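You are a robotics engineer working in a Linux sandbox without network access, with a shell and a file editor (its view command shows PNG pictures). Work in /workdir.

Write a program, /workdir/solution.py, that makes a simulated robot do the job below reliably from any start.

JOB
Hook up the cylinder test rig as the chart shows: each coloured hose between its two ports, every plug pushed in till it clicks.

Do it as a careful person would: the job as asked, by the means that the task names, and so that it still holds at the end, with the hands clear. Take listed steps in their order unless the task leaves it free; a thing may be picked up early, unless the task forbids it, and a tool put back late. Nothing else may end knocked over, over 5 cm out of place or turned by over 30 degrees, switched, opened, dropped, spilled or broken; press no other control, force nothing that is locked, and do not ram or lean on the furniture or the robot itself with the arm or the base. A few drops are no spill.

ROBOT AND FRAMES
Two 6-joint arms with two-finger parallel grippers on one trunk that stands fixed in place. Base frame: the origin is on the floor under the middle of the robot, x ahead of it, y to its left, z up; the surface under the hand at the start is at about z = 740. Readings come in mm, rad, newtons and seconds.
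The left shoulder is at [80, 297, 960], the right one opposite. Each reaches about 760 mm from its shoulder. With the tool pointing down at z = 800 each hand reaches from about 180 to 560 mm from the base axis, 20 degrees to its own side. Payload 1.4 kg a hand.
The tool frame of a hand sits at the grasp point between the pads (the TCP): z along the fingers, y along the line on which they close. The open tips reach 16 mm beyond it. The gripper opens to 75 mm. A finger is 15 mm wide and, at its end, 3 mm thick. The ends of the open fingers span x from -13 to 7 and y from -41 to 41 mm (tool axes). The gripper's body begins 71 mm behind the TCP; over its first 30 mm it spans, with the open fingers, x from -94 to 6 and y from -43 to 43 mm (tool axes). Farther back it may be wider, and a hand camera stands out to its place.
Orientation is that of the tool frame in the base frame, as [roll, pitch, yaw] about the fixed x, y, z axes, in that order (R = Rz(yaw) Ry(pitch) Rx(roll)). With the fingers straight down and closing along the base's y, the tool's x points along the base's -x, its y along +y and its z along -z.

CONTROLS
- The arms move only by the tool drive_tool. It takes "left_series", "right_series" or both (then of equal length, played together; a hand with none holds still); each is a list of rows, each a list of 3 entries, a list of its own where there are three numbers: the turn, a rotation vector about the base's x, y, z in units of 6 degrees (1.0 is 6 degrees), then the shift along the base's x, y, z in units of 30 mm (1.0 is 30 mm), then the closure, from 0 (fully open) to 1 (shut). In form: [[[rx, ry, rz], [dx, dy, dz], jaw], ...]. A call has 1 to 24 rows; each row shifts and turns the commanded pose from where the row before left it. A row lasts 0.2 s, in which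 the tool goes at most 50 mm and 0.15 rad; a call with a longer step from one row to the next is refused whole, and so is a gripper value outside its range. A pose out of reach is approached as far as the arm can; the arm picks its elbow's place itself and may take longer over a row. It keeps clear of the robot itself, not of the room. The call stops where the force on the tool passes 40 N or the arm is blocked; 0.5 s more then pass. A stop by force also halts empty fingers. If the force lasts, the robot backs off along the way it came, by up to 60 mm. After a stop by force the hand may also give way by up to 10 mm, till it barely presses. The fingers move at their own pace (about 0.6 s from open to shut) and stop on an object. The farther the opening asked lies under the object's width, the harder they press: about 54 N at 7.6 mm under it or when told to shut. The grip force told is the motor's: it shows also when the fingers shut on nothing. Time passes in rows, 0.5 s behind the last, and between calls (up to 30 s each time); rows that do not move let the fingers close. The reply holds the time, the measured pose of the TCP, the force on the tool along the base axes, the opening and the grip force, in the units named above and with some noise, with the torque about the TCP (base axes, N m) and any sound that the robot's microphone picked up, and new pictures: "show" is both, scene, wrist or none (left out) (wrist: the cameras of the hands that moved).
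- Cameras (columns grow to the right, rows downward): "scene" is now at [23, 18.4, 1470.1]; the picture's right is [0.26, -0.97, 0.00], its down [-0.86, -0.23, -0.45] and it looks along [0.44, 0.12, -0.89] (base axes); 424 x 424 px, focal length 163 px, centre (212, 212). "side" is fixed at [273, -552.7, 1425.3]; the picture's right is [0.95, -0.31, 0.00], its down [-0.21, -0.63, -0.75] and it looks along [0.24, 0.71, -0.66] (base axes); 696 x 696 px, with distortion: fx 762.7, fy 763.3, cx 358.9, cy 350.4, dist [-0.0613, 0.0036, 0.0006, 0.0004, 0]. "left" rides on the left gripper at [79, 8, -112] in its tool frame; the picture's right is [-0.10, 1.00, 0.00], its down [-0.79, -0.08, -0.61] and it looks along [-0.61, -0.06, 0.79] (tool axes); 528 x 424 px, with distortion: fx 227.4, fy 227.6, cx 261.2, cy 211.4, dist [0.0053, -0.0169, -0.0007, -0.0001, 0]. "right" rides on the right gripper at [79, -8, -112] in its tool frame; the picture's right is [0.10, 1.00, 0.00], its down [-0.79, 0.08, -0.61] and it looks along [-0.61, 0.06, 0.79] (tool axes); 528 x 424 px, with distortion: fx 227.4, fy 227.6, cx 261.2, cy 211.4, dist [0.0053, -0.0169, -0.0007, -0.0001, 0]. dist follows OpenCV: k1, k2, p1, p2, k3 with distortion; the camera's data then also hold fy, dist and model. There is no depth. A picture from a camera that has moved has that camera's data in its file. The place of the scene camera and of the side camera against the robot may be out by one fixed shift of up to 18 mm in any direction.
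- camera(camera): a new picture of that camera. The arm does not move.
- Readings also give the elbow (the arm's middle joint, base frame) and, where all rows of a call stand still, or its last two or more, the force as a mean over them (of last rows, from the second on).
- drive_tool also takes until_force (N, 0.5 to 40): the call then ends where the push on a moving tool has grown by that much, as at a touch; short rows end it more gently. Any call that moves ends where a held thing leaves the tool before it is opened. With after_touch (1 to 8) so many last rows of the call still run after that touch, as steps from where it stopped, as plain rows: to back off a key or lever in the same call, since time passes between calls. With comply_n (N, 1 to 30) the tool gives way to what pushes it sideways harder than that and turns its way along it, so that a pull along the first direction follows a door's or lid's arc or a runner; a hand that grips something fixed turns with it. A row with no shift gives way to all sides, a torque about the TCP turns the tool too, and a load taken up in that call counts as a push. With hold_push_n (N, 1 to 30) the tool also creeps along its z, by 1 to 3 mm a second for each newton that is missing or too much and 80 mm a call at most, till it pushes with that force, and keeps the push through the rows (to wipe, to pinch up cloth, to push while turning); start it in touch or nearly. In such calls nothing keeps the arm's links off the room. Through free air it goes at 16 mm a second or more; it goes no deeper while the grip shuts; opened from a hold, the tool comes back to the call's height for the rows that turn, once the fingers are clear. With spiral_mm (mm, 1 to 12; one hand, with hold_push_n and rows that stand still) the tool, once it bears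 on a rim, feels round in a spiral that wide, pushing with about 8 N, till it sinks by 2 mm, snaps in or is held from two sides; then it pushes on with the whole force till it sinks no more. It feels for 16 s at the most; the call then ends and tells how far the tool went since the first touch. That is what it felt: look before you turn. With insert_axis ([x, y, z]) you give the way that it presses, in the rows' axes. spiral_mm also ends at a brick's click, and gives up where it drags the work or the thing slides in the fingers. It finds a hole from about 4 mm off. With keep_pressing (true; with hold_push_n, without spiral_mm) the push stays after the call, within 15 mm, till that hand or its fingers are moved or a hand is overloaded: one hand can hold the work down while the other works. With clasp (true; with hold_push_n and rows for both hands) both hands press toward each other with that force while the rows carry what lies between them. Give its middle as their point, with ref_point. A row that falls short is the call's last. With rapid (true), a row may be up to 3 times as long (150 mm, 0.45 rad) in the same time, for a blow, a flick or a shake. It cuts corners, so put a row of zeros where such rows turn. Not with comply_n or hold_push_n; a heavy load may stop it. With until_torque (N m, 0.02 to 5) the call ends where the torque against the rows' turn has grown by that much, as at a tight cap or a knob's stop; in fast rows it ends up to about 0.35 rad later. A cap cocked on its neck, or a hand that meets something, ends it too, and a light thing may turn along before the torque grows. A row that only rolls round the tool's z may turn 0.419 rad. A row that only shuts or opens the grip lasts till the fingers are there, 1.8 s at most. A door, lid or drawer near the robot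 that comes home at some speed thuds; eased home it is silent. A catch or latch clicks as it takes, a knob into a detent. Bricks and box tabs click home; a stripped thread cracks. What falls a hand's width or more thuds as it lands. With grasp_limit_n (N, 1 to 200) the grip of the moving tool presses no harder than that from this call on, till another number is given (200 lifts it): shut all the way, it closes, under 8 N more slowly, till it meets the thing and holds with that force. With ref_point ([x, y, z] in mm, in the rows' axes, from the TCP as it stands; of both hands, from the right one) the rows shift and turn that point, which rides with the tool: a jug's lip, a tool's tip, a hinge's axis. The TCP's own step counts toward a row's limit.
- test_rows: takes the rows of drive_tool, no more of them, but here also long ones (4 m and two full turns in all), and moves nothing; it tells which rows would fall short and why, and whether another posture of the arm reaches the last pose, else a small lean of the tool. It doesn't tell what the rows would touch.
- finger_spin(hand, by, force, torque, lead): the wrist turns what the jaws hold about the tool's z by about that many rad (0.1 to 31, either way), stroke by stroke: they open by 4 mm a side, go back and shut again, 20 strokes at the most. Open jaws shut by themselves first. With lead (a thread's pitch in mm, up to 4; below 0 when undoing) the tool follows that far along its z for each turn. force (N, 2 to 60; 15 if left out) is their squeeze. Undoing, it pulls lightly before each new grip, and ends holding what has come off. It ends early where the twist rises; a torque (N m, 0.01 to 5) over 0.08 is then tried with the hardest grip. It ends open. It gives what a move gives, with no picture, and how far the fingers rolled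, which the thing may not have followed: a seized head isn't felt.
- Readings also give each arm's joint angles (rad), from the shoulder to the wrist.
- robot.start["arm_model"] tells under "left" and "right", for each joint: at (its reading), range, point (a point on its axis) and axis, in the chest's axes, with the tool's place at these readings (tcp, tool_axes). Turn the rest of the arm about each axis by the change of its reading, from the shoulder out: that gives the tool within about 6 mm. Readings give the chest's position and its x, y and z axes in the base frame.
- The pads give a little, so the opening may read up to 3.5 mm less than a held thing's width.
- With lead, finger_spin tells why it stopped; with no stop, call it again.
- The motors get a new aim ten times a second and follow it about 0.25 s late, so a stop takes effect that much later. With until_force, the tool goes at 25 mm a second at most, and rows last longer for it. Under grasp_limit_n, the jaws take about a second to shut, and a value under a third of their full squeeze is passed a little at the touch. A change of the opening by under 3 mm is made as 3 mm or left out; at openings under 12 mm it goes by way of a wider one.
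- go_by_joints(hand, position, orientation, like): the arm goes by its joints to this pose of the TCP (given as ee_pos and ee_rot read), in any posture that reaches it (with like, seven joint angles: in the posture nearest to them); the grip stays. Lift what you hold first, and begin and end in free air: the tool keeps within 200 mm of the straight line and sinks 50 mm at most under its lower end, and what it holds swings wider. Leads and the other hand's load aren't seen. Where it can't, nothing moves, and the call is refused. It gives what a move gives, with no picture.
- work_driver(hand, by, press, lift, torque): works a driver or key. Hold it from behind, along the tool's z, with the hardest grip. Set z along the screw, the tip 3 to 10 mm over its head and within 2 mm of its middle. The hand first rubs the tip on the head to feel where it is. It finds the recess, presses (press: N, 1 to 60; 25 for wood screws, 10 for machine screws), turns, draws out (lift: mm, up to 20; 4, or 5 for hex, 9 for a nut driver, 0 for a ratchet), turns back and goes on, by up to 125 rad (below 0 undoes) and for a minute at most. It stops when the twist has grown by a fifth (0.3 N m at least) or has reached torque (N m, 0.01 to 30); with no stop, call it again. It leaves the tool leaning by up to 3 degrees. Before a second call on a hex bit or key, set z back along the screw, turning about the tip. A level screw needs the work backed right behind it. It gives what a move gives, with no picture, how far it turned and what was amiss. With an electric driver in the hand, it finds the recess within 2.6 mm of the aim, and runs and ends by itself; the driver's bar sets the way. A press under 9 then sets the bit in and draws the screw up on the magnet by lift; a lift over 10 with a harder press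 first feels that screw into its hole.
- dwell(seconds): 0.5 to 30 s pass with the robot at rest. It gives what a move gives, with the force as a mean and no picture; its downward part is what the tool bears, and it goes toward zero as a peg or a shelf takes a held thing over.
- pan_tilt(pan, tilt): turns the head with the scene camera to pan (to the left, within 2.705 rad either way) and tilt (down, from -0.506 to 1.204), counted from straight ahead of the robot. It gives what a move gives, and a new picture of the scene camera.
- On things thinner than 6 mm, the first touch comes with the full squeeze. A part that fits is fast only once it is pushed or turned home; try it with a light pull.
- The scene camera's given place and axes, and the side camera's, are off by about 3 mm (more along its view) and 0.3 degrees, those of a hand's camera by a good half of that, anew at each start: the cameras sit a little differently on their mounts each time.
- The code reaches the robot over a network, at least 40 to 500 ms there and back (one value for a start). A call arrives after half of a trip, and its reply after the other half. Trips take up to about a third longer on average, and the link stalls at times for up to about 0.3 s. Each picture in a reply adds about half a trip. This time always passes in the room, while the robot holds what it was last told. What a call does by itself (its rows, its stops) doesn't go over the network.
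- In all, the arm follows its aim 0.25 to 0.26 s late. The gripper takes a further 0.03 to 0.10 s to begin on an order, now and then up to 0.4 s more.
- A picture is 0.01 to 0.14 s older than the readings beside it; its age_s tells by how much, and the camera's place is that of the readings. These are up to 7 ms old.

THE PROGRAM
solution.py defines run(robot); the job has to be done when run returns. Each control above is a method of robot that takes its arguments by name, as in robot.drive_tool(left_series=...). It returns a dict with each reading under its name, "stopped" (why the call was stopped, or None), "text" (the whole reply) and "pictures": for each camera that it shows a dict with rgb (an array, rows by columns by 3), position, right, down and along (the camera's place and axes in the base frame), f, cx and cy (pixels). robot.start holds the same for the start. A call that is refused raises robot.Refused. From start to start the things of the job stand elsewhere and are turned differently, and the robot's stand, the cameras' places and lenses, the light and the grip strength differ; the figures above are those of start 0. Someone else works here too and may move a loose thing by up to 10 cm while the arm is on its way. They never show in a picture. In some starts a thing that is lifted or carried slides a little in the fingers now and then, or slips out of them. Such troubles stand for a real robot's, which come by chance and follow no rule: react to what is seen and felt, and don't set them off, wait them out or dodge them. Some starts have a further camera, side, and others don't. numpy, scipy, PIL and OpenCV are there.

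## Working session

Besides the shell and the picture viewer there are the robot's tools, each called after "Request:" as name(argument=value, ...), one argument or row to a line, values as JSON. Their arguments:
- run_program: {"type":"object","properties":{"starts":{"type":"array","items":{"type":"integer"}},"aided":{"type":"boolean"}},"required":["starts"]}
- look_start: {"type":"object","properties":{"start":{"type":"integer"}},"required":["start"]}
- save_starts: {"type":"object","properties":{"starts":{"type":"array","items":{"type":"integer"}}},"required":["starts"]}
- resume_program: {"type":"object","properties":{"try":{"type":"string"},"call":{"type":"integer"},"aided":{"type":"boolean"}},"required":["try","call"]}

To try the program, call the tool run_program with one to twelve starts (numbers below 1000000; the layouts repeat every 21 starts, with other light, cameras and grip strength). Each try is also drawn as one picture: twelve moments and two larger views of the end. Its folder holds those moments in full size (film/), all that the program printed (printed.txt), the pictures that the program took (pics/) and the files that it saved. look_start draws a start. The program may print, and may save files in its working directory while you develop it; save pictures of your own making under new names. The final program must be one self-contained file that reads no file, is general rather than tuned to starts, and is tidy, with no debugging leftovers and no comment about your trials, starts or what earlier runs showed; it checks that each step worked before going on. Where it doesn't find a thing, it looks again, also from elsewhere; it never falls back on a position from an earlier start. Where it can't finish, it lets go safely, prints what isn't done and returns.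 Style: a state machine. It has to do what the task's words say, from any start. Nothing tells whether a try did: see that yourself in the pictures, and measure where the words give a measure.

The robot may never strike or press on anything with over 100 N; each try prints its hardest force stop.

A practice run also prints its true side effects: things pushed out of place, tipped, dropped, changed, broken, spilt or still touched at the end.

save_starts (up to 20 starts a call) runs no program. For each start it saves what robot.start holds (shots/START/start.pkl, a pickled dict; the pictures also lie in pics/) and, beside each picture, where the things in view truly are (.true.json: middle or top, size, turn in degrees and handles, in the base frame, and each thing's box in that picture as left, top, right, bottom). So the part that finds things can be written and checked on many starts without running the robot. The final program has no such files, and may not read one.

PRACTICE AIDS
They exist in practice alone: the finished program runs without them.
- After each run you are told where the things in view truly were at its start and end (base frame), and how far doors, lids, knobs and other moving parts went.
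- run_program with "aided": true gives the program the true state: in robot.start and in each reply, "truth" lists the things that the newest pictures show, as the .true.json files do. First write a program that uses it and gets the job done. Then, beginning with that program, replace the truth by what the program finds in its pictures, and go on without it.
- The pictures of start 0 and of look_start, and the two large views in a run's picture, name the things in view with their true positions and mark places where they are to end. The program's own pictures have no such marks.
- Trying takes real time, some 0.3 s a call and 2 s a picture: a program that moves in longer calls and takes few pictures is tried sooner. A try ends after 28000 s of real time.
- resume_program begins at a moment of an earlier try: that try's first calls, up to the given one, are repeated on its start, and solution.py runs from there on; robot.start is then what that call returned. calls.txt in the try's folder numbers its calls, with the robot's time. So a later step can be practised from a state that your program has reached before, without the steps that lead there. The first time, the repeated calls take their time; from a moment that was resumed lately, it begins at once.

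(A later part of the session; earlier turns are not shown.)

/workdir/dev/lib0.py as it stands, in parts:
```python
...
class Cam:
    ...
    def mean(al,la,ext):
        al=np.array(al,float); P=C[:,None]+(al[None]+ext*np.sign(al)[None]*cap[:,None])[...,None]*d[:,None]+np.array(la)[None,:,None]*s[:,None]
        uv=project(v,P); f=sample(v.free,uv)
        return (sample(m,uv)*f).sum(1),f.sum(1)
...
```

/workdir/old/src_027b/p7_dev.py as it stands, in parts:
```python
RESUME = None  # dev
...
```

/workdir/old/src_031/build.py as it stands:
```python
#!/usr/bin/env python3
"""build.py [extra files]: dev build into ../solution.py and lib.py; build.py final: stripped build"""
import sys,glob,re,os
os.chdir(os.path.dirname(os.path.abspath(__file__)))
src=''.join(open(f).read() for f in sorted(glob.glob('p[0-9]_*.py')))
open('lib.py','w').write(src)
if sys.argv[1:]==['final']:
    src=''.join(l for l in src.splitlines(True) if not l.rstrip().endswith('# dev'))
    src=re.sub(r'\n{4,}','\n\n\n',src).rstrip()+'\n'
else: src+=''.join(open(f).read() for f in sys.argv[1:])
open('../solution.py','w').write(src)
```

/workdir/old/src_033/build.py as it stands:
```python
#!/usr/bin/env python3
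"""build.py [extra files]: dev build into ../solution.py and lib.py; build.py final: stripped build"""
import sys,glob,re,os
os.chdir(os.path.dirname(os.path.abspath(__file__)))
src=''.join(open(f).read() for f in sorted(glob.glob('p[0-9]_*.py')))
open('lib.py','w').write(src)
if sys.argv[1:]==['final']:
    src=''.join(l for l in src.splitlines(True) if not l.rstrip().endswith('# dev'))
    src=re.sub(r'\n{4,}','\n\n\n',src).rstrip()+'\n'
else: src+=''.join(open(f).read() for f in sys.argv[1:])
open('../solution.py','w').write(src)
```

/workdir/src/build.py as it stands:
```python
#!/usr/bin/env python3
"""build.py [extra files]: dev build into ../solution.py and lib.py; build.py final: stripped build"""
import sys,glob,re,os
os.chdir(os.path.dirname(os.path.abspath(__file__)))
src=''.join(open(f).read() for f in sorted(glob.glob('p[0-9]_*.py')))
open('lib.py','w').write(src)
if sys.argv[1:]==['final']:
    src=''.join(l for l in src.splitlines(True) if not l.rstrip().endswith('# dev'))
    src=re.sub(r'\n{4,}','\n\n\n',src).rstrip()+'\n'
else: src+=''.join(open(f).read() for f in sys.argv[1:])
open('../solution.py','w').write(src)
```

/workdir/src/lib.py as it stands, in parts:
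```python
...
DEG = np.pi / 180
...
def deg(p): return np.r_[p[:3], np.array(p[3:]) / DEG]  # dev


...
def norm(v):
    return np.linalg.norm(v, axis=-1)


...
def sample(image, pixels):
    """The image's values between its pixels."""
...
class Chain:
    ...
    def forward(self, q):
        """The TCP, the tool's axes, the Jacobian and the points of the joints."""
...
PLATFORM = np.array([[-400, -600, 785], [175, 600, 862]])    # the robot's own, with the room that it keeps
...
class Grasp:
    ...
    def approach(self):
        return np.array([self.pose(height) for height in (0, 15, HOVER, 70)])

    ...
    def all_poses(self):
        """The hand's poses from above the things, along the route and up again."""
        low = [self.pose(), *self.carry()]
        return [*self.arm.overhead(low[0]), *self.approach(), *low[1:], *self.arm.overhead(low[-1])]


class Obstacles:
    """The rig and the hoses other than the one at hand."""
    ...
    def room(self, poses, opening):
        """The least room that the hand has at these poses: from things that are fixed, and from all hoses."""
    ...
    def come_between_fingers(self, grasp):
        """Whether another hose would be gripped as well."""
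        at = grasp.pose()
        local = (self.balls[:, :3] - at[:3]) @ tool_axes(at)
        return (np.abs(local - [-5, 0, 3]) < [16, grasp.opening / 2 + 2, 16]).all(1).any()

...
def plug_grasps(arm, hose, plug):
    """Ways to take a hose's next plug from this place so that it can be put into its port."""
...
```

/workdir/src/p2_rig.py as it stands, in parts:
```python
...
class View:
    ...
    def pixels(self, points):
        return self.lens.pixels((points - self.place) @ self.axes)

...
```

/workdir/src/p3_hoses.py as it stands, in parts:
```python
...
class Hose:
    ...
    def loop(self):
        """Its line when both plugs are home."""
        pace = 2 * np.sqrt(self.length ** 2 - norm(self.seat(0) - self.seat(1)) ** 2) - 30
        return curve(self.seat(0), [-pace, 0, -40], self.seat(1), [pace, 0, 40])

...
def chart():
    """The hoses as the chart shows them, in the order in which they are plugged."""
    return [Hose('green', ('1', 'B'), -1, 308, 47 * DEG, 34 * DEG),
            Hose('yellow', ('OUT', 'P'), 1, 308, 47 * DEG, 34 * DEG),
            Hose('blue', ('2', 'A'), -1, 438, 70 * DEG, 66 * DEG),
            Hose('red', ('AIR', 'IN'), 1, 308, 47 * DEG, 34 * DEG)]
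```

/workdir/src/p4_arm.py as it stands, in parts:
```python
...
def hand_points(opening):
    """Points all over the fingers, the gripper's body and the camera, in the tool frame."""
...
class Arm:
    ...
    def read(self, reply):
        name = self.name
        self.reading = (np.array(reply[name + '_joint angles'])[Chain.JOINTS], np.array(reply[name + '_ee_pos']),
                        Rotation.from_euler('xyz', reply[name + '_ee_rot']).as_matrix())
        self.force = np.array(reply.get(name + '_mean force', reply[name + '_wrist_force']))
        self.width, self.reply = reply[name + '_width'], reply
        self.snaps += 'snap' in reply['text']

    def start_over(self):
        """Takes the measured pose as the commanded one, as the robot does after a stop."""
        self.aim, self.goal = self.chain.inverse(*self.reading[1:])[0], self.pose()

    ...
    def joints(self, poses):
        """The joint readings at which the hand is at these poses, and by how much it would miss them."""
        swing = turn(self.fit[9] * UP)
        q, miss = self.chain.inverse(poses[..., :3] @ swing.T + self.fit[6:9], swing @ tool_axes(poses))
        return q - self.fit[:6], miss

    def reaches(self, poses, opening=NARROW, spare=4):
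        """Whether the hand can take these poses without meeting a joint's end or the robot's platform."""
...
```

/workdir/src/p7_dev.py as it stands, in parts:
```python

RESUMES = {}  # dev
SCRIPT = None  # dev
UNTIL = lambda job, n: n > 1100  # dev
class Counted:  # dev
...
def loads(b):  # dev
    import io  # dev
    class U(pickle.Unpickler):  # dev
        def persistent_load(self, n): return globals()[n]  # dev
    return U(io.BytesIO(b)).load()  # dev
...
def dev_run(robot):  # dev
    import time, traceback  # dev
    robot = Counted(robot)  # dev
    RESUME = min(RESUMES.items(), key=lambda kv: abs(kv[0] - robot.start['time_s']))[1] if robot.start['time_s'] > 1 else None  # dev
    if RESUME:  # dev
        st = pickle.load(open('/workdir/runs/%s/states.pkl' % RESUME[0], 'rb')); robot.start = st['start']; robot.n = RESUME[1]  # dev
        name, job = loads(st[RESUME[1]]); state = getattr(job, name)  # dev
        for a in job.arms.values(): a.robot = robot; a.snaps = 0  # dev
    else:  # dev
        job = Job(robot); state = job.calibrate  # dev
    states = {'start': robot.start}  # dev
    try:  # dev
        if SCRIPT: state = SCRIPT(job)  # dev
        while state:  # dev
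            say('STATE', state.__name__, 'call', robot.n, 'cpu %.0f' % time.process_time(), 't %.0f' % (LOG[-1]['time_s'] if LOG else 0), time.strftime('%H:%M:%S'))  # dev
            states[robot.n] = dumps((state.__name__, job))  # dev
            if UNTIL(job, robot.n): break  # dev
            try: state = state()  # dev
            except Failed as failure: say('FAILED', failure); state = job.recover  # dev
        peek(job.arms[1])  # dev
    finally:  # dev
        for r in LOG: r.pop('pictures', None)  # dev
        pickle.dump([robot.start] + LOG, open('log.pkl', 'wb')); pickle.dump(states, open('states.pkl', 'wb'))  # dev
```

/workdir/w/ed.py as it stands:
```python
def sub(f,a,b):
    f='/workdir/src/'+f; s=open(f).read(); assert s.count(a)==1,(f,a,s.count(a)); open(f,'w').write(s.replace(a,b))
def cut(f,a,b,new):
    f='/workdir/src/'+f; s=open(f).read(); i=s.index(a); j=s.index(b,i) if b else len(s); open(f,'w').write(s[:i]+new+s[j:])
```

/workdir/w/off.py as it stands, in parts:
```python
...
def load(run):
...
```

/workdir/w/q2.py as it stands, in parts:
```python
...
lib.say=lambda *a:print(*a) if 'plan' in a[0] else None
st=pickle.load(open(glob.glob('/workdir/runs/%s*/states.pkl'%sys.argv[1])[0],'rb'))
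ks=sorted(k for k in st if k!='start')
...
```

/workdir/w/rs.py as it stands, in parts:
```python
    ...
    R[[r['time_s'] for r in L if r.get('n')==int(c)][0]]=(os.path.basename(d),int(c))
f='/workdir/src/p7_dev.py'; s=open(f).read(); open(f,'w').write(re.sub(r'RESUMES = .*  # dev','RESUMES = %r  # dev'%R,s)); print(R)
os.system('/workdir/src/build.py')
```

View /workdir/w/v.png

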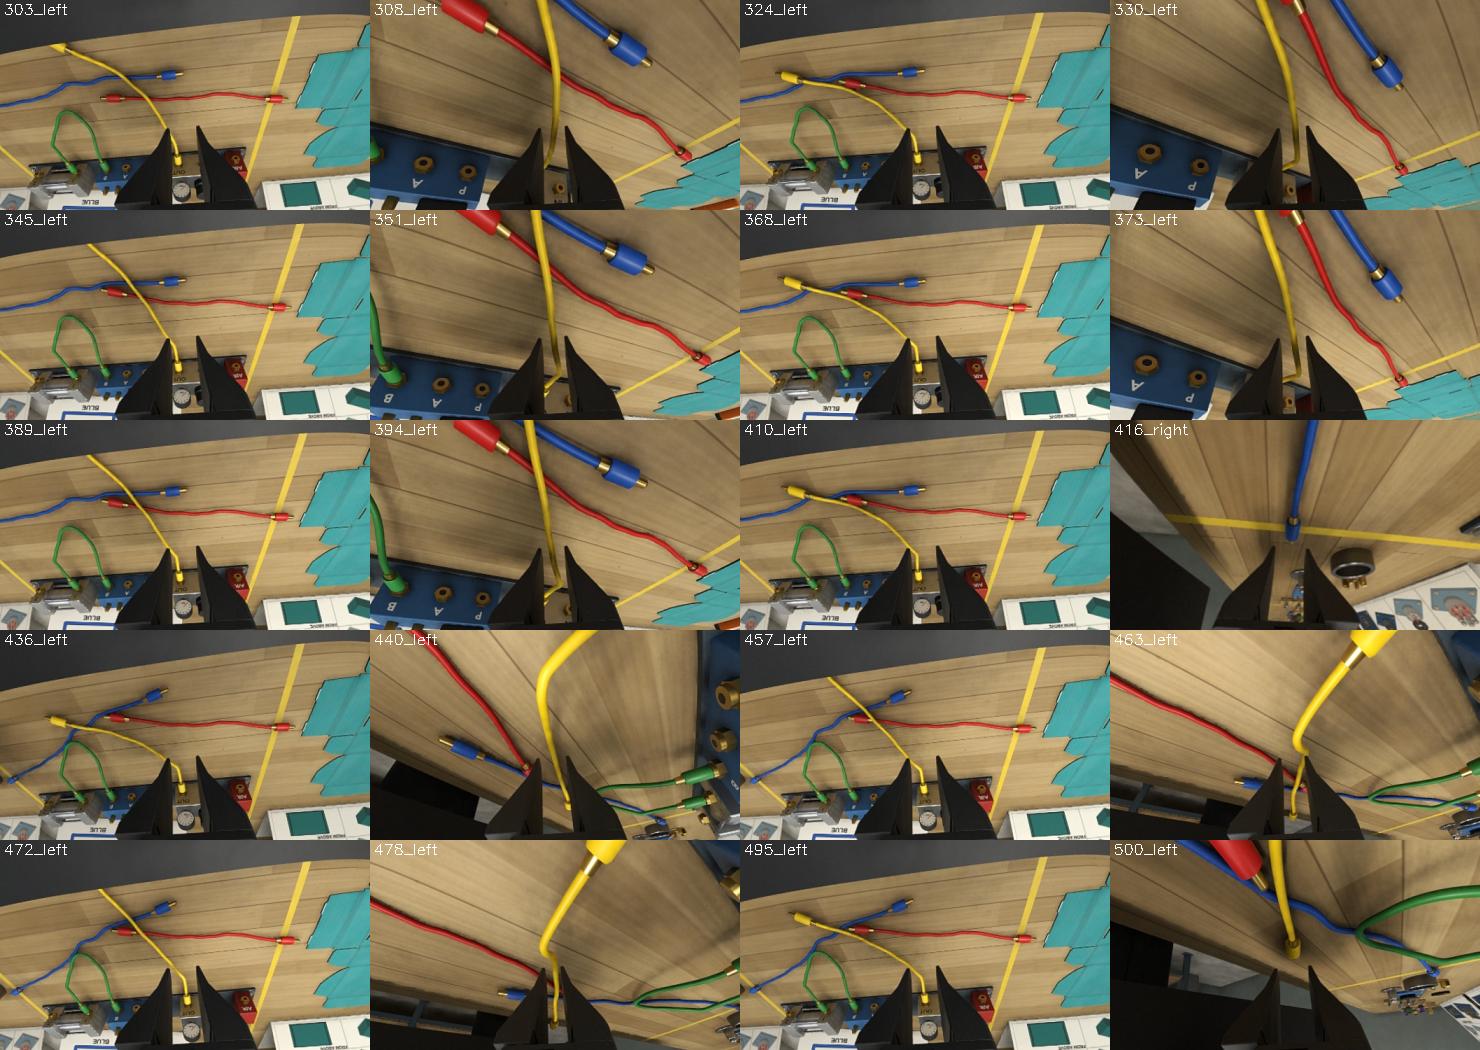

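```bash
cd /workdir/w; python3 - <<'E'
from ed import *
sub('p7_dev.py',"""    if RESUME:  # dev
""","""    if RESUME and len(RESUME) == 3:  # dev
        now = robot.start; robot.start = pickle.load(open('/workdir/shots/%s/start.pkl' % RESUME[0], 'rb')); robot.n = RESUME[1]  # dev
        job = Job(robot); state = job.calibrate  # dev
        for a in job.arms.values(): a.read(now); a.start_over(); a.snaps = 0  # dev
        for h, n in zip(job.hoses, RESUME[2]): h.seated = n; h.line = h.loop() if n == 2 else None  # dev
    elif RESUME:  # dev
""")
E
sed -n '437p;452p;430p' ../runs/034_start336008/calls.txt; sed -n '264p;282p' ../runs/034_start441020/calls.txt; grep -n "^437 \|^403 \|^75[0-9] " ../runs/034_start336008/calls.txt; grep "^264 \|^282 " ../runs/034_start441020/calls.txt; cat br.sh; grep -n "def say" -A6 ../src/p1_geometry.py
```

```text
430 797.8 s drive_tool
437 820.0 s drive_tool
452 842.3 s drive_tool
264 555.0 s drive_tool
282 595.2 s drive_tool
403:403 749.5 s drive_tool
437:437 820.0 s drive_tool
750:750 1405.8 s drive_tool
751:751 1406.9 s drive_tool
752:752 1408.4 s drive_tool
753:753 1409.4 s drive_tool
754:754 1413.2 s drive_tool
755:755 1414.2 s drive_tool
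756:756 1415.6 s drive_tool
757:757 1416.7 s drive_tool
758:758 1420.5 s drive_tool
759:759 1421.6 s drive_tool
264 555.0 s drive_tool
282 595.2 s drive_tool
#!/bin/bash
# br.sh RUN [from to]: plans and failures only
f=$(ls -d /workdir/runs/$1*|head -1)/out.txt
awk -v a=${2:-0} -v b=${3:-9999} '/^STATE/{c=$4; on=(c>=a && c<=b)} on && /^CHOOSE/{printf "\nc%s %s%s sl%s d%s", c, substr($2,1,1), $3, $5, $7} on && /^   plan/{$1=""; printf " |%s", $0} on && /^TAKE/{printf " |%s", substr($2,1,1); match($0,/\[[^]]*\]/); s=substr($0,RSTART+1,RLENGTH-2); n=split(s,v," "); printf " yaw%.0f r%.0f", v[4], v[6]} on && /^FAILED/{$1=""; printf " !!%s", $0} on && /SHORT/{printf " SHORT"} END{print ""}' $f | sed -E 's/array\(//g; s/\)//g; s/ +/ /g; s/\[ /[/g; s/\.[0-9]?//g; s/ ?,//g; s/ \]/]/g; s/\[\] //'
25:def say(*a):  # dev
26-    with open('out.txt', 'a') as f, np.printoptions(precision=1, suppress=True, linewidth=200):  # dev
27-        print(*a, file=f)  # dev
28-def deg(p): return np.r_[p[:3], np.array(p[3:]) / DEG]  # dev
29-
30-
31-class Failed(Exception):
```

```bash
cd /workdir/w; python3 - <<'E'
from ed import *
sub('p7_dev.py',"RESUMES = {}  # dev","RESUMES = {820.0: ('336008', 437, (2, 2, 1, 0))}  # dev")
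sub('p7_dev.py',"n > 1100  # dev","n > 640  # dev")
E
../src/build.py
```

```text
(no output)
```

Request:
resume_program(
  try="034_start336008",
  call=437,
)

```text
start 336008: the program ran to its end; ended at 876 s after 34 calls; force stops 0; side effects: none; picture: runs/038_start336008/film.png
truly, at the start (base frame, mm): red air hose middle [232.0, 107.0, 744.0]; red hose plug middle [271.0, 258.0, 747.0], turned -15.0 degrees; red hose plug middle [194.0, -44.0, 747.0], turned -19.0 degrees; yellow air hose middle [389.0, 159.0, 746.0]; yellow hose plug middle [411.0, 314.0, 747.0], turned 172.0 degrees; yellow hose plug middle [358.0, 7.0, 748.0], turned 3.0 degrees; green air hose middle [188.0, 32.0, 744.0]; green hose plug middle [208.0, 187.0, 747.0], turned -8.0 degrees; green hose plug middle [168.0, -122.0, 747.0], turned -9.0 degrees; blue air hose middle [358.0, 117.0, 744.0]; blue hose plug middle [305.0, 332.0, 747.0], turned 13.0 degrees; blue hose plug middle [412.0, -97.0, 747.0], turned -163.0 degrees; steel tyre middle [353.0, -320.0, 752.0], turned -90.0 degrees; teal mailer right inner wall middle [283.0, 456.0, 741.0], turned to 0.0 degrees (shut 90.0, open 0.0); teal mailer right wall top middle [283.0, 485.0, 741.0], turned to 0.0 degrees (shut 90.0, open 0.0); flanged inner race middle [298.0, -400.0, 758.0], turned -90.0 degrees
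truly, at the end (base frame, mm): red air hose middle [282.0, 164.0, 748.0]; red hose plug middle [368.0, 295.0, 748.0], turned 143.0 degrees; red hose plug middle [199.0, 31.0, 748.0], turned -28.0 degrees; yellow air hose middle [335.0, 140.0, 773.0]; yellow hose plug middle [419.0, 175.0, 782.0], turned -94.0 degrees; yellow hose plug middle [419.0, 95.0, 781.0], turned 83.0 degrees; green air hose middle [334.0, -36.0, 773.0]; green hose plug middle [419.0, -1.0, 782.0], turned 92.0 degrees; green hose plug middle [419.0, -81.0, 782.0], turned 86.0 degrees; blue air hose middle [282.0, -54.0, 758.0]; blue hose plug middle [250.0, 153.0, 748.0], turned 155.0 degrees; blue hose plug middle [419.0, -181.0, 782.0], turned 89.0 degrees; teal mailer right outer wall middle [283.0, 515.0, 741.0], turned to -0.0 degrees (shut 90.0, open 0.0); teal mailer right wall top middle [283.0, 485.0, 741.0], turned to 0.0 degrees (shut 90.0, open 0.0); teal mailer right back ear middle [365.0, 520.0, 741.0], turned to 0.0 degrees (shut 90.0, open 0.0); teal mailer right inner wall middle [283.0, 456.0, 741.0], turned to 0.0 degrees (shut 90.0, open 0.0)
truly, parts that move: teal mailer right inner wall turns from 90 (shut) to 0 (open) degrees: 0 at the start, 0 to 0 on the way, 0 at the end; teal mailer right wall top turns from 90 (shut) to 0 (open) degrees: 0 at the start, 0 to 0 on the way, 0 at the end; teal mailer right outer wall turns from 90 (shut) to 0 (open) degrees: -0 at the start, -0 to -0 on the way, -0 at the end; teal mailer right back ear turns from 90 (shut) to 0 (open) degrees: 0 at the start, 0 to 0 on the way, 0 at the end; teal mailer right front ear turns from 90 (shut) to 0 (open) degrees: -0 at the start, -0 to -0 on the way, -0 at the end
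Not done: the blue hose is not plugged into port A.
Not done: the red hose is not plugged into port AIR.
Not done: the red hose is not plugged into port IN.
```

```bash
cd /workdir; cut -c1-170 runs/038*/out.txt | head -50
```

```text
STATE calibrate call 437 cpu 1 t 0 23:37:23
left move [-150.   60.  165.    0.   42.    0.] err [ 0.3  3.7 -1.4  1.1  0.4 -0.1] F [-1.8  2.2 -0.9] w 24.5
   rig [0]
left move [-110.    0.  165.    0.   45.    0.] err [ 0.4 -4.4  0.3 -0.6 -0.  -1.2] F [-0.8  3.4 -0.5] w 24.5
   rig [0]
left move [-130.  130.  165.    0.   38.    0.] err [ 0.3  3.8 -0.8  0.8  0.2  0.9] F [ 0.8 -1.   0. ] w 24.5
   rig [0]
left move [-90. -40. 165.   0.  40.   0.] err [ 2.2 -4.5  2.2 -1.1  0.  -1.1] F [-1.9  2.8  0. ] w 24.5
   rig [0]
FAILED the rig is not found
STATE recover call 445 cpu 3 t 834 23:37:35
STATE calibrate call 445 cpu 3 t 834 23:37:35
left move [-150.   60.  165.    0.   42.    0.] err [-4.2  2.2 -2.7  0.6 -0.8  0.7] F [ 0.9 -3.3  0.6] w 24.5
   rig [0]
left move [-110.    0.  165.    0.   45.    0.] err [ 0.2  1.2  1.   0.1  0.1 -0.6] F [-1.5  2.8  0. ] w 24.5
   rig [0]
left move [-130.  130.  165.    0.   38.    0.] err [3.  1.6 0.2 0.6 0.5 0.5] F [ 2.9 -1.3 -0.5] w 24.5
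   rig [0]
left move [-90. -40. 165.   0.  40.   0.] err [ 0.4 -5.4  2.3 -1.3  0.3 -1. ] F [-2.   3.  -0.9] w 24.5
   rig [0]
FAILED the rig is not found
STATE recover call 453 cpu 6 t 846 23:37:46
STATE calibrate call 453 cpu 6 t 846 23:37:46
left move [-150.   60.  165.    0.   42.    0.] err [-2.6  2.7 -2.9  0.6 -1.1  0.7] F [ 1.4 -2.5  0.7] w 24.5
   rig [0]
left move [-110.    0.  165.    0.   45.    0.] err [ 1.3 -0.4  0.8 -0.1  0.3 -0.4] F [-1.4  2.4 -0.8] w 24.5
   rig [0]
left move [-130.  130.  165.    0.   38.    0.] err [-0.5  2.  -2.8  0.8  0.3  0.8] F [ 2.2 -1.1  0. ] w 24.5
   rig [0]
left move [-90. -40. 165.   0.  40.   0.] err [ 1.8 -2.4  4.7 -1.1  0.3 -1. ] F [-3.2  3.4 -0.3] w 24.5
   rig [0]
FAILED the rig is not found
STATE recover call 461 cpu 8 t 859 23:37:57
STATE calibrate call 461 cpu 8 t 859 23:37:57
left move [-150.   60.  165.    0.   42.    0.] err [-3.2  1.  -5.   0.4 -1.2  0.8] F [ 0.4 -2.8 -0.1] w 24.5
   rig [0]
left move [-110.    0.  165.    0.   45.    0.] err [-0.4  1.   1.9  0.1  0.3 -0.4] F [-1.8  3.   0.2] w 24.5
   rig [0]
left move [-130.  130.  165.    0.   38.    0.] err [ 2.6 -0.1  1.5  0.8  0.8  0.7] F [ 2.2 -2.4 -0.6] w 24.5
   rig [0]
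left move [-90. -40. 165.   0.  40.   0.] err [ 0.6 -3.8  1.  -1.5 -0.  -0.9] F [-2.3  3.7 -0.5] w 24.5
   rig [0]
FAILED the rig is not found
STATE recover call 469 cpu 10 t 871 23:38:08
STATE finish call 469 cpu 10 t 871 23:38:08
left move [-190.  520.  200.   10.   25.    0.] err [ 0.7  4.1 -1.   1.2  0.3  1.2] F [-2.1 -2.4  0.4] w 24.5
```

```bash
cd /workdir; awk '$1>=400 && $1<=475{printf "%s:%.0f ", $1, $2-p} {p=$2}' runs/034_start336008/calls.txt; echo; awk '$1<=40{printf "%s:%.0f ", $1, $2-p} {p=$2}' runs/034_start336008/calls.txt; ls runs/038*/pics | head -12
```

```text
400:1 401:2 402:2 403:1 404:2 405:1 406:2 407:1 408:2 409:2 410:2 411:2 412:2 413:1 414:3 415:1 416:6 417:4 418:1 419:1 420:1 421:1 422:1 423:1 424:1 425:1 426:1 427:2 428:3 429:2 430:2 431:2 432:5 433:1 434:3 435:1 436:6 437:4 438:1 439:1 440:1 441:1 442:1 443:1 444:1 445:1 446:1 447:3 448:2 449:2 450:2 451:3 452:1 453:3 454:1 455:5 456:4 457:1 458:1 459:1 460:1 461:1 462:1 463:2 464:3 465:2 466:1 467:2 468:5 469:1 470:3 471:1 472:5 473:4 474:1 475:1 
1:3 2:2 3:1 4:3 5:1 6:2 7:1 8:2 9:1 10:4 11:1 12:4 13:3 14:1 15:2 16:1 17:2 18:1 19:2 20:1 21:4 22:1 23:4 24:1 25:2 26:1 27:8 28:4 29:1 30:1 31:1 32:1 33:1 34:1 35:1 36:2 37:4 38:2 39:2 40:2 493_left.json
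493_left.png
495_left.json
495_left.png
497_left.json
497_left.png
499_left.json
499_left.png
501_left.json
501_left.png
503_left.json
503_left.png
```

```bash
cd /workdir/w; grep "^454 " ../runs/034_start336008/calls.txt; python3 - <<'E'
from ed import *
cut('p7_dev.py',"    if RESUME and len","    elif RESUME:","""    if RESUME and len(RESUME) == 3:  # dev
        st = pickle.load(open('/workdir/runs/%s/states.pkl' % RESUME[0], 'rb')); now = robot.start; robot.start = st['start']; robot.n = RESUME[1]  # dev
        job = loads(st[sorted(k for k in st if k != 'start')[1]])[1]; state = job.survey  # dev
        for a in job.arms.values(): a.robot = robot; a.read(now); a.start_over(); a.snaps = 0  # dev
        for h, n in zip(job.hoses, RESUME[2]): h.seated = n; h.line = h.loop() if n == 2 else None  # dev
""")
sub('p7_dev.py',"n > 640  # dev","n > 10  # dev")
E
../src/build.py
```

```text
454 846.4 s drive_tool
```

Request:
run_program(
  starts=[336008,441020],
)

```text
start 336008: the program ran to its end; ended at 48 s after 24 calls; force stops 0; side effects: none; picture: runs/039_start336008/film.png
truly, at the start (base frame, mm): red air hose middle [232.0, 107.0, 744.0]; red hose plug middle [271.0, 258.0, 747.0], turned -15.0 degrees; red hose plug middle [194.0, -44.0, 747.0], turned -19.0 degrees; yellow air hose middle [389.0, 159.0, 746.0]; yellow hose plug middle [411.0, 314.0, 747.0], turned 172.0 degrees; yellow hose plug middle [358.0, 7.0, 748.0], turned 3.0 degrees; green air hose middle [188.0, 32.0, 744.0]; green hose plug middle [208.0, 187.0, 747.0], turned -8.0 degrees; green hose plug middle [168.0, -122.0, 747.0], turned -9.0 degrees; blue air hose middle [358.0, 117.0, 744.0]; blue hose plug middle [305.0, 332.0, 747.0], turned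 13.0 degrees; blue hose plug middle [412.0, -97.0, 747.0], turned -163.0 degrees; steel tyre middle [353.0, -320.0, 752.0], turned -90.0 degrees; teal mailer right inner wall middle [283.0, 456.0, 741.0], turned to 0.0 degrees (shut 90.0, open 0.0); teal mailer right wall top middle [283.0, 485.0, 741.0], turned to 0.0 degrees (shut 90.0, open 0.0); flanged inner race middle [298.0, -400.0, 758.0], turned -90.0 degrees
truly, at the end (base frame, mm): red air hose middle [232.0, 107.0, 744.0]; red hose plug middle [271.0, 258.0, 747.0], turned -15.0 degrees; red hose plug middle [194.0, -44.0, 747.0], turned -19.0 degrees; yellow air hose middle [389.0, 159.0, 746.0]; yellow hose plug middle [411.0, 314.0, 747.0], turned 172.0 degrees; yellow hose plug middle [358.0, 7.0, 748.0], turned 3.0 degrees; green air hose middle [188.0, 32.0, 744.0]; green hose plug middle [208.0, 187.0, 747.0], turned -8.0 degrees; green hose plug middle [168.0, -122.0, 747.0], turned -9.0 degrees; blue air hose middle [358.0, 117.0, 744.0]; blue hose plug middle [305.0, 332.0, 747.0], turned 13.0 degrees; blue hose plug middle [412.0, -97.0, 747.0], turned -163.0 degrees; teal mailer right outer wall middle [283.0, 515.0, 741.0], turned to -0.0 degrees (shut 90.0, open 0.0); teal mailer right wall top middle [283.0, 485.0, 741.0], turned to 0.0 degrees (shut 90.0, open 0.0); teal mailer right back ear middle [365.0, 520.0, 741.0], turned to 0.0 degrees (shut 90.0, open 0.0); teal mailer right inner wall middle [283.0, 456.0, 741.0], turned to 0.0 degrees (shut 90.0, open 0.0)
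truly, parts that move: teal mailer right inner wall turns from 90 (shut) to 0 (open) degrees: 0 at the start, 0 to 0 on the way, 0 at the end; teal mailer right wall top turns from 90 (shut) to 0 (open) degrees: 0 at the start, 0 to 0 on the way, 0 at the end; teal mailer right outer wall turns from 90 (shut) to 0 (open) degrees: -0 at the start, -0 to -0 on the way, -0 at the end; teal mailer right back ear turns from 90 (shut) to 0 (open) degrees: 0 at the start, 0 to 0 on the way, 0 at the end

start 441020: the program ran to its end; ended at 53 s after 24 calls; force stops 0; side effects: none; picture: runs/039_start441020/film.png
truly, at the start (base frame, mm): red air hose middle [239.0, 44.0, 744.0]; red hose plug middle [203.0, 196.0, 747.0], turned 15.0 degrees; red hose plug middle [265.0, -109.0, 747.0], turned -171.0 degrees; yellow air hose middle [391.0, -49.0, 744.0]; yellow hose plug middle [383.0, 106.0, 747.0], turned 3.0 degrees; yellow hose plug middle [399.0, -205.0, 747.0], turned -178.0 degrees; green air hose middle [237.0, -28.0, 746.0]; green hose plug middle [230.0, 128.0, 748.0], turned 21.0 degrees; green hose plug middle [251.0, -183.0, 748.0], turned -173.0 degrees; blue air hose middle [296.0, -59.0, 744.0]; blue hose plug middle [344.0, 157.0, 747.0], turned -15.0 degrees; blue hose plug middle [248.0, -275.0, 747.0], turned -14.0 degrees; steel tyre middle [353.0, -420.0, 752.0], turned -90.0 degrees; teal mailer right inner wall middle [283.0, 356.0, 741.0], turned to 0.0 degrees (shut 90.0, open 0.0); teal mailer right wall top middle [283.0, 385.0, 741.0], turned to 0.0 degrees (shut 90.0, open 0.0); flanged inner race middle [298.0, -500.0, 758.0], turned -90.0 degrees
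truly, at the end (base frame, mm): red air hose middle [239.0, 44.0, 744.0]; red hose plug middle [203.0, 196.0, 747.0], turned 15.0 degrees; red hose plug middle [265.0, -109.0, 747.0], turned -171.0 degrees; yellow air hose middle [391.0, -49.0, 744.0]; yellow hose plug middle [383.0, 106.0, 747.0], turned 3.0 degrees; yellow hose plug middle [399.0, -205.0, 747.0], turned -178.0 degrees; green air hose middle [237.0, -28.0, 746.0]; green hose plug middle [230.0, 128.0, 748.0], turned 21.0 degrees; green hose plug middle [251.0, -183.0, 748.0], turned -173.0 degrees; blue air hose middle [296.0, -59.0, 744.0]; blue hose plug middle [344.0, 157.0, 747.0], turned -15.0 degrees; blue hose plug middle [248.0, -275.0, 747.0], turned -14.0 degrees; teal mailer middle [283.0, 535.0, 741.0], turned -90.0 degrees; teal mailer back wall middle [366.0, 535.0, 741.0], turned to -0.0 degrees (shut 90.0, open 0.0); teal mailer right outer wall middle [283.0, 415.0, 741.0], turned to -0.0 degrees (shut 90.0, open 0.0); teal mailer front wall middle [200.0, 535.0, 741.0], turned to 0.0 degrees (shut 90.0, open 0.0)
truly, parts that move: teal mailer right inner wall turns from 90 (shut) to 0 (open) degrees: 0 at the start, 0 to 0 on the way, 0 at the end; teal mailer right wall top turns from 90 (shut) to 0 (open) degrees: 0 at the start, 0 to 0 on the way, 0 at the end; teal mailer back wall turns from 90 (shut) to 0 (open) degrees: -0 at the start, -0 to -0 on the way, -0 at the end; teal mailer right outer wall turns from 90 (shut) to 0 (open) degrees: -0 at the start, -0 to -0 on the way, -0 at the end; teal mailer front wall turns from 90 (shut) to 0 (open) degrees: 0 at the start, 0 to 0 on the way, 0 at the end
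```

```bash
cd /workdir/w; python3 - <<'E'
from ed import *
sub('p7_dev.py',"{820.0: ('336008', 437, (2, 2, 1, 0))}","{846.4: ('039_start336008', 454, (2, 2, 1, 0))}")
sub('p7_dev.py',"n > 10  # dev","n > 600  # dev")
E
../src/build.py
```

```text
(no output)
```

Request:
resume_program(
  try="034_start336008",
  call=454,
)

```text
start 336008: the program ran to its end; ended at 1144 s after 158 calls; force stops 0; side effects: none; picture: runs/040_start336008/film.png
truly, at the start (base frame, mm): red air hose middle [232.0, 107.0, 744.0]; red hose plug middle [271.0, 258.0, 747.0], turned -15.0 degrees; red hose plug middle [194.0, -44.0, 747.0], turned -19.0 degrees; yellow air hose middle [389.0, 159.0, 746.0]; yellow hose plug middle [411.0, 314.0, 747.0], turned 172.0 degrees; yellow hose plug middle [358.0, 7.0, 748.0], turned 3.0 degrees; green air hose middle [188.0, 32.0, 744.0]; green hose plug middle [208.0, 187.0, 747.0], turned -8.0 degrees; green hose plug middle [168.0, -122.0, 747.0], turned -9.0 degrees; blue air hose middle [358.0, 117.0, 744.0]; blue hose plug middle [305.0, 332.0, 747.0], turned 13.0 degrees; blue hose plug middle [412.0, -97.0, 747.0], turned -163.0 degrees; steel tyre middle [353.0, -320.0, 752.0], turned -90.0 degrees; teal mailer right inner wall middle [283.0, 456.0, 741.0], turned to 0.0 degrees (shut 90.0, open 0.0); teal mailer right wall top middle [283.0, 485.0, 741.0], turned to 0.0 degrees (shut 90.0, open 0.0); flanged inner race middle [298.0, -400.0, 758.0], turned -90.0 degrees
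truly, at the end (base frame, mm): red air hose middle [269.0, 239.0, 748.0]; red hose plug middle [310.0, 390.0, 748.0], turned 165.0 degrees; red hose plug middle [219.0, 91.0, 748.0], turned -17.0 degrees; yellow air hose middle [335.0, 140.0, 774.0]; yellow hose plug middle [419.0, 175.0, 782.0], turned -94.0 degrees; yellow hose plug middle [419.0, 95.0, 782.0], turned 84.0 degrees; green air hose middle [334.0, -36.0, 773.0]; green hose plug middle [419.0, -1.0, 782.0], turned 92.0 degrees; green hose plug middle [419.0, -81.0, 782.0], turned 86.0 degrees; blue air hose middle [300.0, -48.0, 757.0]; blue hose plug middle [308.0, 159.0, 748.0], turned 138.0 degrees; blue hose plug middle [419.0, -181.0, 782.0], turned 90.0 degrees; teal mailer right outer wall middle [283.0, 515.0, 741.0], turned to -0.0 degrees (shut 90.0, open 0.0); teal mailer right wall top middle [283.0, 485.0, 741.0], turned to 0.0 degrees (shut 90.0, open 0.0); teal mailer right back ear middle [365.0, 520.0, 741.0], turned to 0.0 degrees (shut 90.0, open 0.0); teal mailer right inner wall middle [283.0, 456.0, 741.0], turned to 0.0 degrees (shut 90.0, open 0.0)
truly, parts that move: teal mailer right inner wall turns from 90 (shut) to 0 (open) degrees: 0 at the start, 0 to 0 on the way, 0 at the end; teal mailer right wall top turns from 90 (shut) to 0 (open) degrees: 0 at the start, 0 to 0 on the way, 0 at the end; teal mailer right back ear turns from 90 (shut) to 0 (open) degrees: 0 at the start, 0 to 0 on the way, 0 at the end; teal mailer right outer wall turns from 90 (shut) to 0 (open) degrees: -0 at the start, -0 to -0 on the way, -0 at the end; teal mailer right front ear turns from 90 (shut) to 0 (open) degrees: -0 at the start, -0 to -0 on the way, -0 at the end
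```

```bash
cd /workdir/w; ./br.sh 040; grep -E "^   (red|blue) |outlook" ../runs/040*/out.txt | head -20 | cut -c1-150
```

```text
c458 b1 sl63 d371 | move red [-203 294 80] [[-199 335 80]] cost -7 |l yaw81 r0
c478 b1 sl63 d371 | move blue [-190 8 90] [[-162 18 74]] cost -5 |r yaw90 r0
c498 b1 sl70 d358 | move red [-195 341 79] [[-91 335 61]] cost 12 |l yaw80 r0
c518 b1 sl70 d358 | move red [-91 333 60] [[-55 335 55]] cost 14 |l yaw61 r0
c537 b1 sl70 d358 | move red [-139 213 48] [[-73 175 76]] cost 18 |l yaw48 r0
c555 b1 sl70 d356 | move blue [-154 10 84] [[-203 6 88]] cost -2 |r yaw85 r-20
c577 b1 sl61 d380 | move red [-47 282 48] [[-127 335 66]] cost -13 |l yaw48 r0
c596 b1 sl61 d380 | move blue [-198 7 99] [[-162 18 74]] cost -14 |r yaw99 r0
   blue 1 459 [ -22.2 -228.     0. ] [-189.   103.1   84. ]
   red 0 360 [-203.5  294.8   80.6] [-248.4   -8.8  -96.3]
   outlook False ['b 1.7', 'r 1.9']
   blue 1 459 [ -22.2 -228.     0. ] [-189.1  103.4   84.1]
   red 0 360 [-195.6  337.8   80.7] [-242.4   30.4  -96.9]
   outlook False ['b 1.7', 'r 1.3']
   blue 1 453 [ -22.2 -228.     0. ] [-145.4  107.8   86.9]
   red 0 363 [-195.   341.8   79.6] [-242.6   30.7  -97. ]
   outlook False ['b 1.8', 'r 1.3']
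   blue 1 453 [ -22.2 -228.     0. ] [-145.4  107.8   86.9]
   red 0 363 [-91.6 333.   60.9] [-234.6   59.7 -116.6]
   outlook False ['b 2.0', 'r 1.1']
   blue 1 453 [ -22.2 -228.     0. ] [-145.4  107.8   86.9]
   red 0 360 [-56.4 337.5  54.1] [-226.    82.2 -120.6]
   outlook False ['b 2.0', 'r 1.3']
   blue 1 453 [ -22.2 -228.     0. ] [-145.9  105.8   87.6]
   red 0 363 [-26.9 316.9  72.5] [-161.4   44.5 -122.6]
   outlook False ['b 2.2', 'r 2.3']
   blue 1 459 [ -22.2 -228.     0. ] [-207.6  103.3   89.1]
   red 0 360 [-47.4 282.9  48.5] [-241.    45.5 -132.7]
```

```bash
cd /workdir/w; cat > q3.py <<'E'
from off import *
lib.say=lambda *a:None
st=pickle.load(open(glob.glob('/workdir/runs/%s*/states.pkl'%sys.argv[1])[0],'rb'))
for c in map(int,sys.argv[2:]):
    name,job=lib.loads(st[c]); hose=[h for h in job.hoses if h.seated<2][0]; plug=hose.plugs[hose.seated]
    print(c,hose.colour,deg(plug))
    for arm in job.arms.values():
        gs=plug_grasps(arm,hose,plug); ob=Obstacles(job.hoses,hose,0); out=[]
        for g in gs:
            P=np.array(g.all_poses()); r=arm.reaches(P,g.opening)
            if r.all(): s,h=ob.room(g.approach(),g.opening); out.append((g.cost,g.pitch/DEG,g.roll/DEG,g.askew/DEG,g.opening,s,h,ob.come_between_fingers(g)))
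        print(' ',arm.name,len(gs),'reach',len(out)); 
        if out: print(np.array(sorted(out,key=lambda o:-o[5])[:3]))
        if gs:
            g=gs[0]; P=np.array(g.all_poses()); q,miss=arm.joints(P); print(arm.reaches(P,g.opening)); print(np.array([deg(p) for p in P[[0,1,2,5]]])); print(q[[0,1,2,5]],miss); print(arm.chain.limits.T)
            tcp,axes,_,pts=arm.chain.forward(q); print('stretch',100*norm(pts[...,3,:]-pts[...,1,:])/arm.chain.length)
            hand=tcp[...,None,:]+hand_points(g.opening)@axes.swapaxes(-1,-2); print('plat',((hand>PLATFORM[0])&(hand<PLATFORM[1]+4)).all(-1).any(-1))
E
python3 q3.py 040 458
```

```text
458 blue [-189.   103.1    7.3   84.     0.2]
  left 189 reach 0
[False False False False False False False False]
[[-190.3   91.    74.7   84.    33.     0. ]
 [-190.3   91.   165.    84.    31.5    0. ]
 [-190.3   91.    14.7   84.    33.     0. ]
 [-190.3   91.    84.7   84.    33.     0. ]]
[[0.9 0.4 2.1 1.  2.  2.4]
 [0.9 0.2 2.  1.4 2.  2.4]
 [0.9 0.5 2.2 0.8 2.  2.4]
 [0.9 0.3 2.1 1.1 2.  2.4]] [0. 0. 0. 0. 0. 0. 0. 0.]
[[-2.6 -1.5  0.  -1.5  0.  -2.1]
 [ 3.   2.1  3.1  1.5  3.1  2.1]]
stretch [58.9 65.4 56.8 57.1 57.7 59.5 58.9 65.4]
plat [False False False False False False False False]
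  right 189 reach 137
[[ 10.2  33.  -14.    0.   24.    7.3  -7.7   0. ]
 [ 19.5  45.   -7.   -8.   24.    6.9  -8.1   0. ]
 [ 13.9  45.   -7.    0.   21.    6.9  -8.1   0. ]]
[ True  True  True  True  True  True  True  True]
[[-190.3   91.    74.7   84.    33.     0. ]
 [-190.3   91.   165.    84.    31.5    0. ]
 [-190.3   91.    14.7   84.    33.     0. ]
 [-190.3   91.    84.7   84.    33.     0. ]]
[[ 1.1  0.6  1.7  0.2  1.4 -0.3]
 [ 1.1  0.5  1.5  0.6  1.4 -0.3]
 [ 1.1  0.7  1.8  0.   1.4 -0.3]
 [ 1.1  0.6  1.7  0.2  1.4 -0.3]] [0. 0. 0. 0. 0. 0. 0. 0.]
[[-2.6 -1.5  0.  -1.5  0.  -2.1]
 [ 3.   2.1  3.1  1.5  3.1  2.1]]
stretch [73.  79.8 71.4 71.6 72.  73.4 73.  79.8]
plat [False False False False False False False False]
```

```bash
cd /workdir/w; cat > lp.py <<'E'
from off import *
from scipy.optimize import minimize
lib.say=lambda *a:None
H={h.colour:h for h in chart()}
print(H['yellow'].loop()[::6].T); 
for run in sys.argv[1:]:
  for D in sorted(glob.glob('/workdir/runs/%s*'%run)):
    try: arms,V=load(os.path.basename(D))
    except Exception as e: print(D,e); continue
    idx=[i for i,v in enumerate(V) if 'survey' in v.reply]
    i=idx[-1]; out=[]
    for c,s,l,pl in V[i].reply['survey']:
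        if s<2: continue
        L=H[c].loop(); w=np.sin(np.linspace(0,np.pi,len(L)))[:,None]**2
        maps=[cv2.GaussianBlur(v.colours[c],(0,0),1.2) for v in V[i-1:i+1]]
        best=max(((sum(sample(m,v.pixels(L+w*d)).mean() for m,v in zip(maps,V[i-1:i+1])),tuple(d)) for d in product(range(-16,17,2),range(-16,17,2),range(-24,25,4))))
        out.append('%s %.1f %s'%(c[0],best[0],best[1]))
    print(os.path.basename(D),*out,sep=' | ')
E
sed -i 's/^from off import \*/from off import *; import os/' lp.py; timeout 550 python3 lp.py 040 031
```

```text
[[ -22.2  -40.2  -58.1  -76.   -93.9 -111.5 -128.9 -145.5 -159.7 -161.4 -148.1 -131.7 -114.5  -96.8  -79.   -61.1  -43.2  -25.2]
 [ 128.   127.7  126.9  125.5  123.2  119.9  115.2  108.4   97.6   80.9   69.    61.7   56.8   53.3   50.9   49.3   48.4   48. ]
 [  40.    38.7   37.5   36.2   34.9   33.7   32.4   31.3   30.3   30.1   31.1   32.2   33.5   34.7   36.    37.2   38.5   39.8]]
/workdir/runs/040_start336008 list index out of range
031_start193 | g 1.2 (0, 10, 0) | y 1.2 (6, -12, 4) | b 1.1 (16, 16, -12) | r 0.8 (12, -4, -4)
031_start196 | g 1.1 (0, 10, 0) | y 1.3 (10, -2, -4) | b 1.1 (16, 16, -12) | r 0.8 (14, 14, 24)
031_start197 | g 1.2 (0, 10, 0) | y 1.3 (8, -2, 0) | b 1.2 (16, -10, 4) | r 0.6 (16, -16, -12)
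031_start202 | g 1.1 (0, 10, 0) | y 1.4 (2, 2, 16) | b 1.1 (16, 16, -12) | r 0.8 (10, -4, 0)
031_start207 | g 0.9 (8, 6, 8) | y 1.4 (6, -4, 0) | b 1.1 (16, 16, -12) | r 0.8 (4, 16, 20)
031_start208 | g 1.0 (0, 10, 0) | y 1.4 (0, -8, 8) | b 1.1 (16, 16, -16) | r 0.9 (0, -8, 16)
031_start209 | g 0.9 (6, 12, 16) | y 1.2 (16, -14, -8) | b 1.1 (16, 16, -12) | r 0.8 (-2, -4, 16)
031_start214 | g 1.2 (0, 10, 0) | y 1.4 (2, 0, 12) | b 1.1 (16, 16, -12) | r 0.8 (12, -4, -4)
031_start217 | g 1.2 (0, 10, 0) | y 1.3 (10, -4, -4) | b 1.1 (16, 16, -12) | r 0.9 (0, -6, 16)
031_start218 | g 1.1 (0, 8, 0) | y 1.6 (2, -8, 12) | b 1.1 (16, 16, -12) | r 0.8 (12, -2, -4)
031_start223 | g 1.0 (2, 8, 0) | y 1.3 (10, -4, -4) | b 1.2 (16, 16, -8) | r 0.8 (2, 16, 24)
031_start230 | g 1.0 (10, 14, 20) | y 1.3 (6, 0, 0) | b 1.1 (16, 16, -12) | r 0.9 (0, -4, 16)
```

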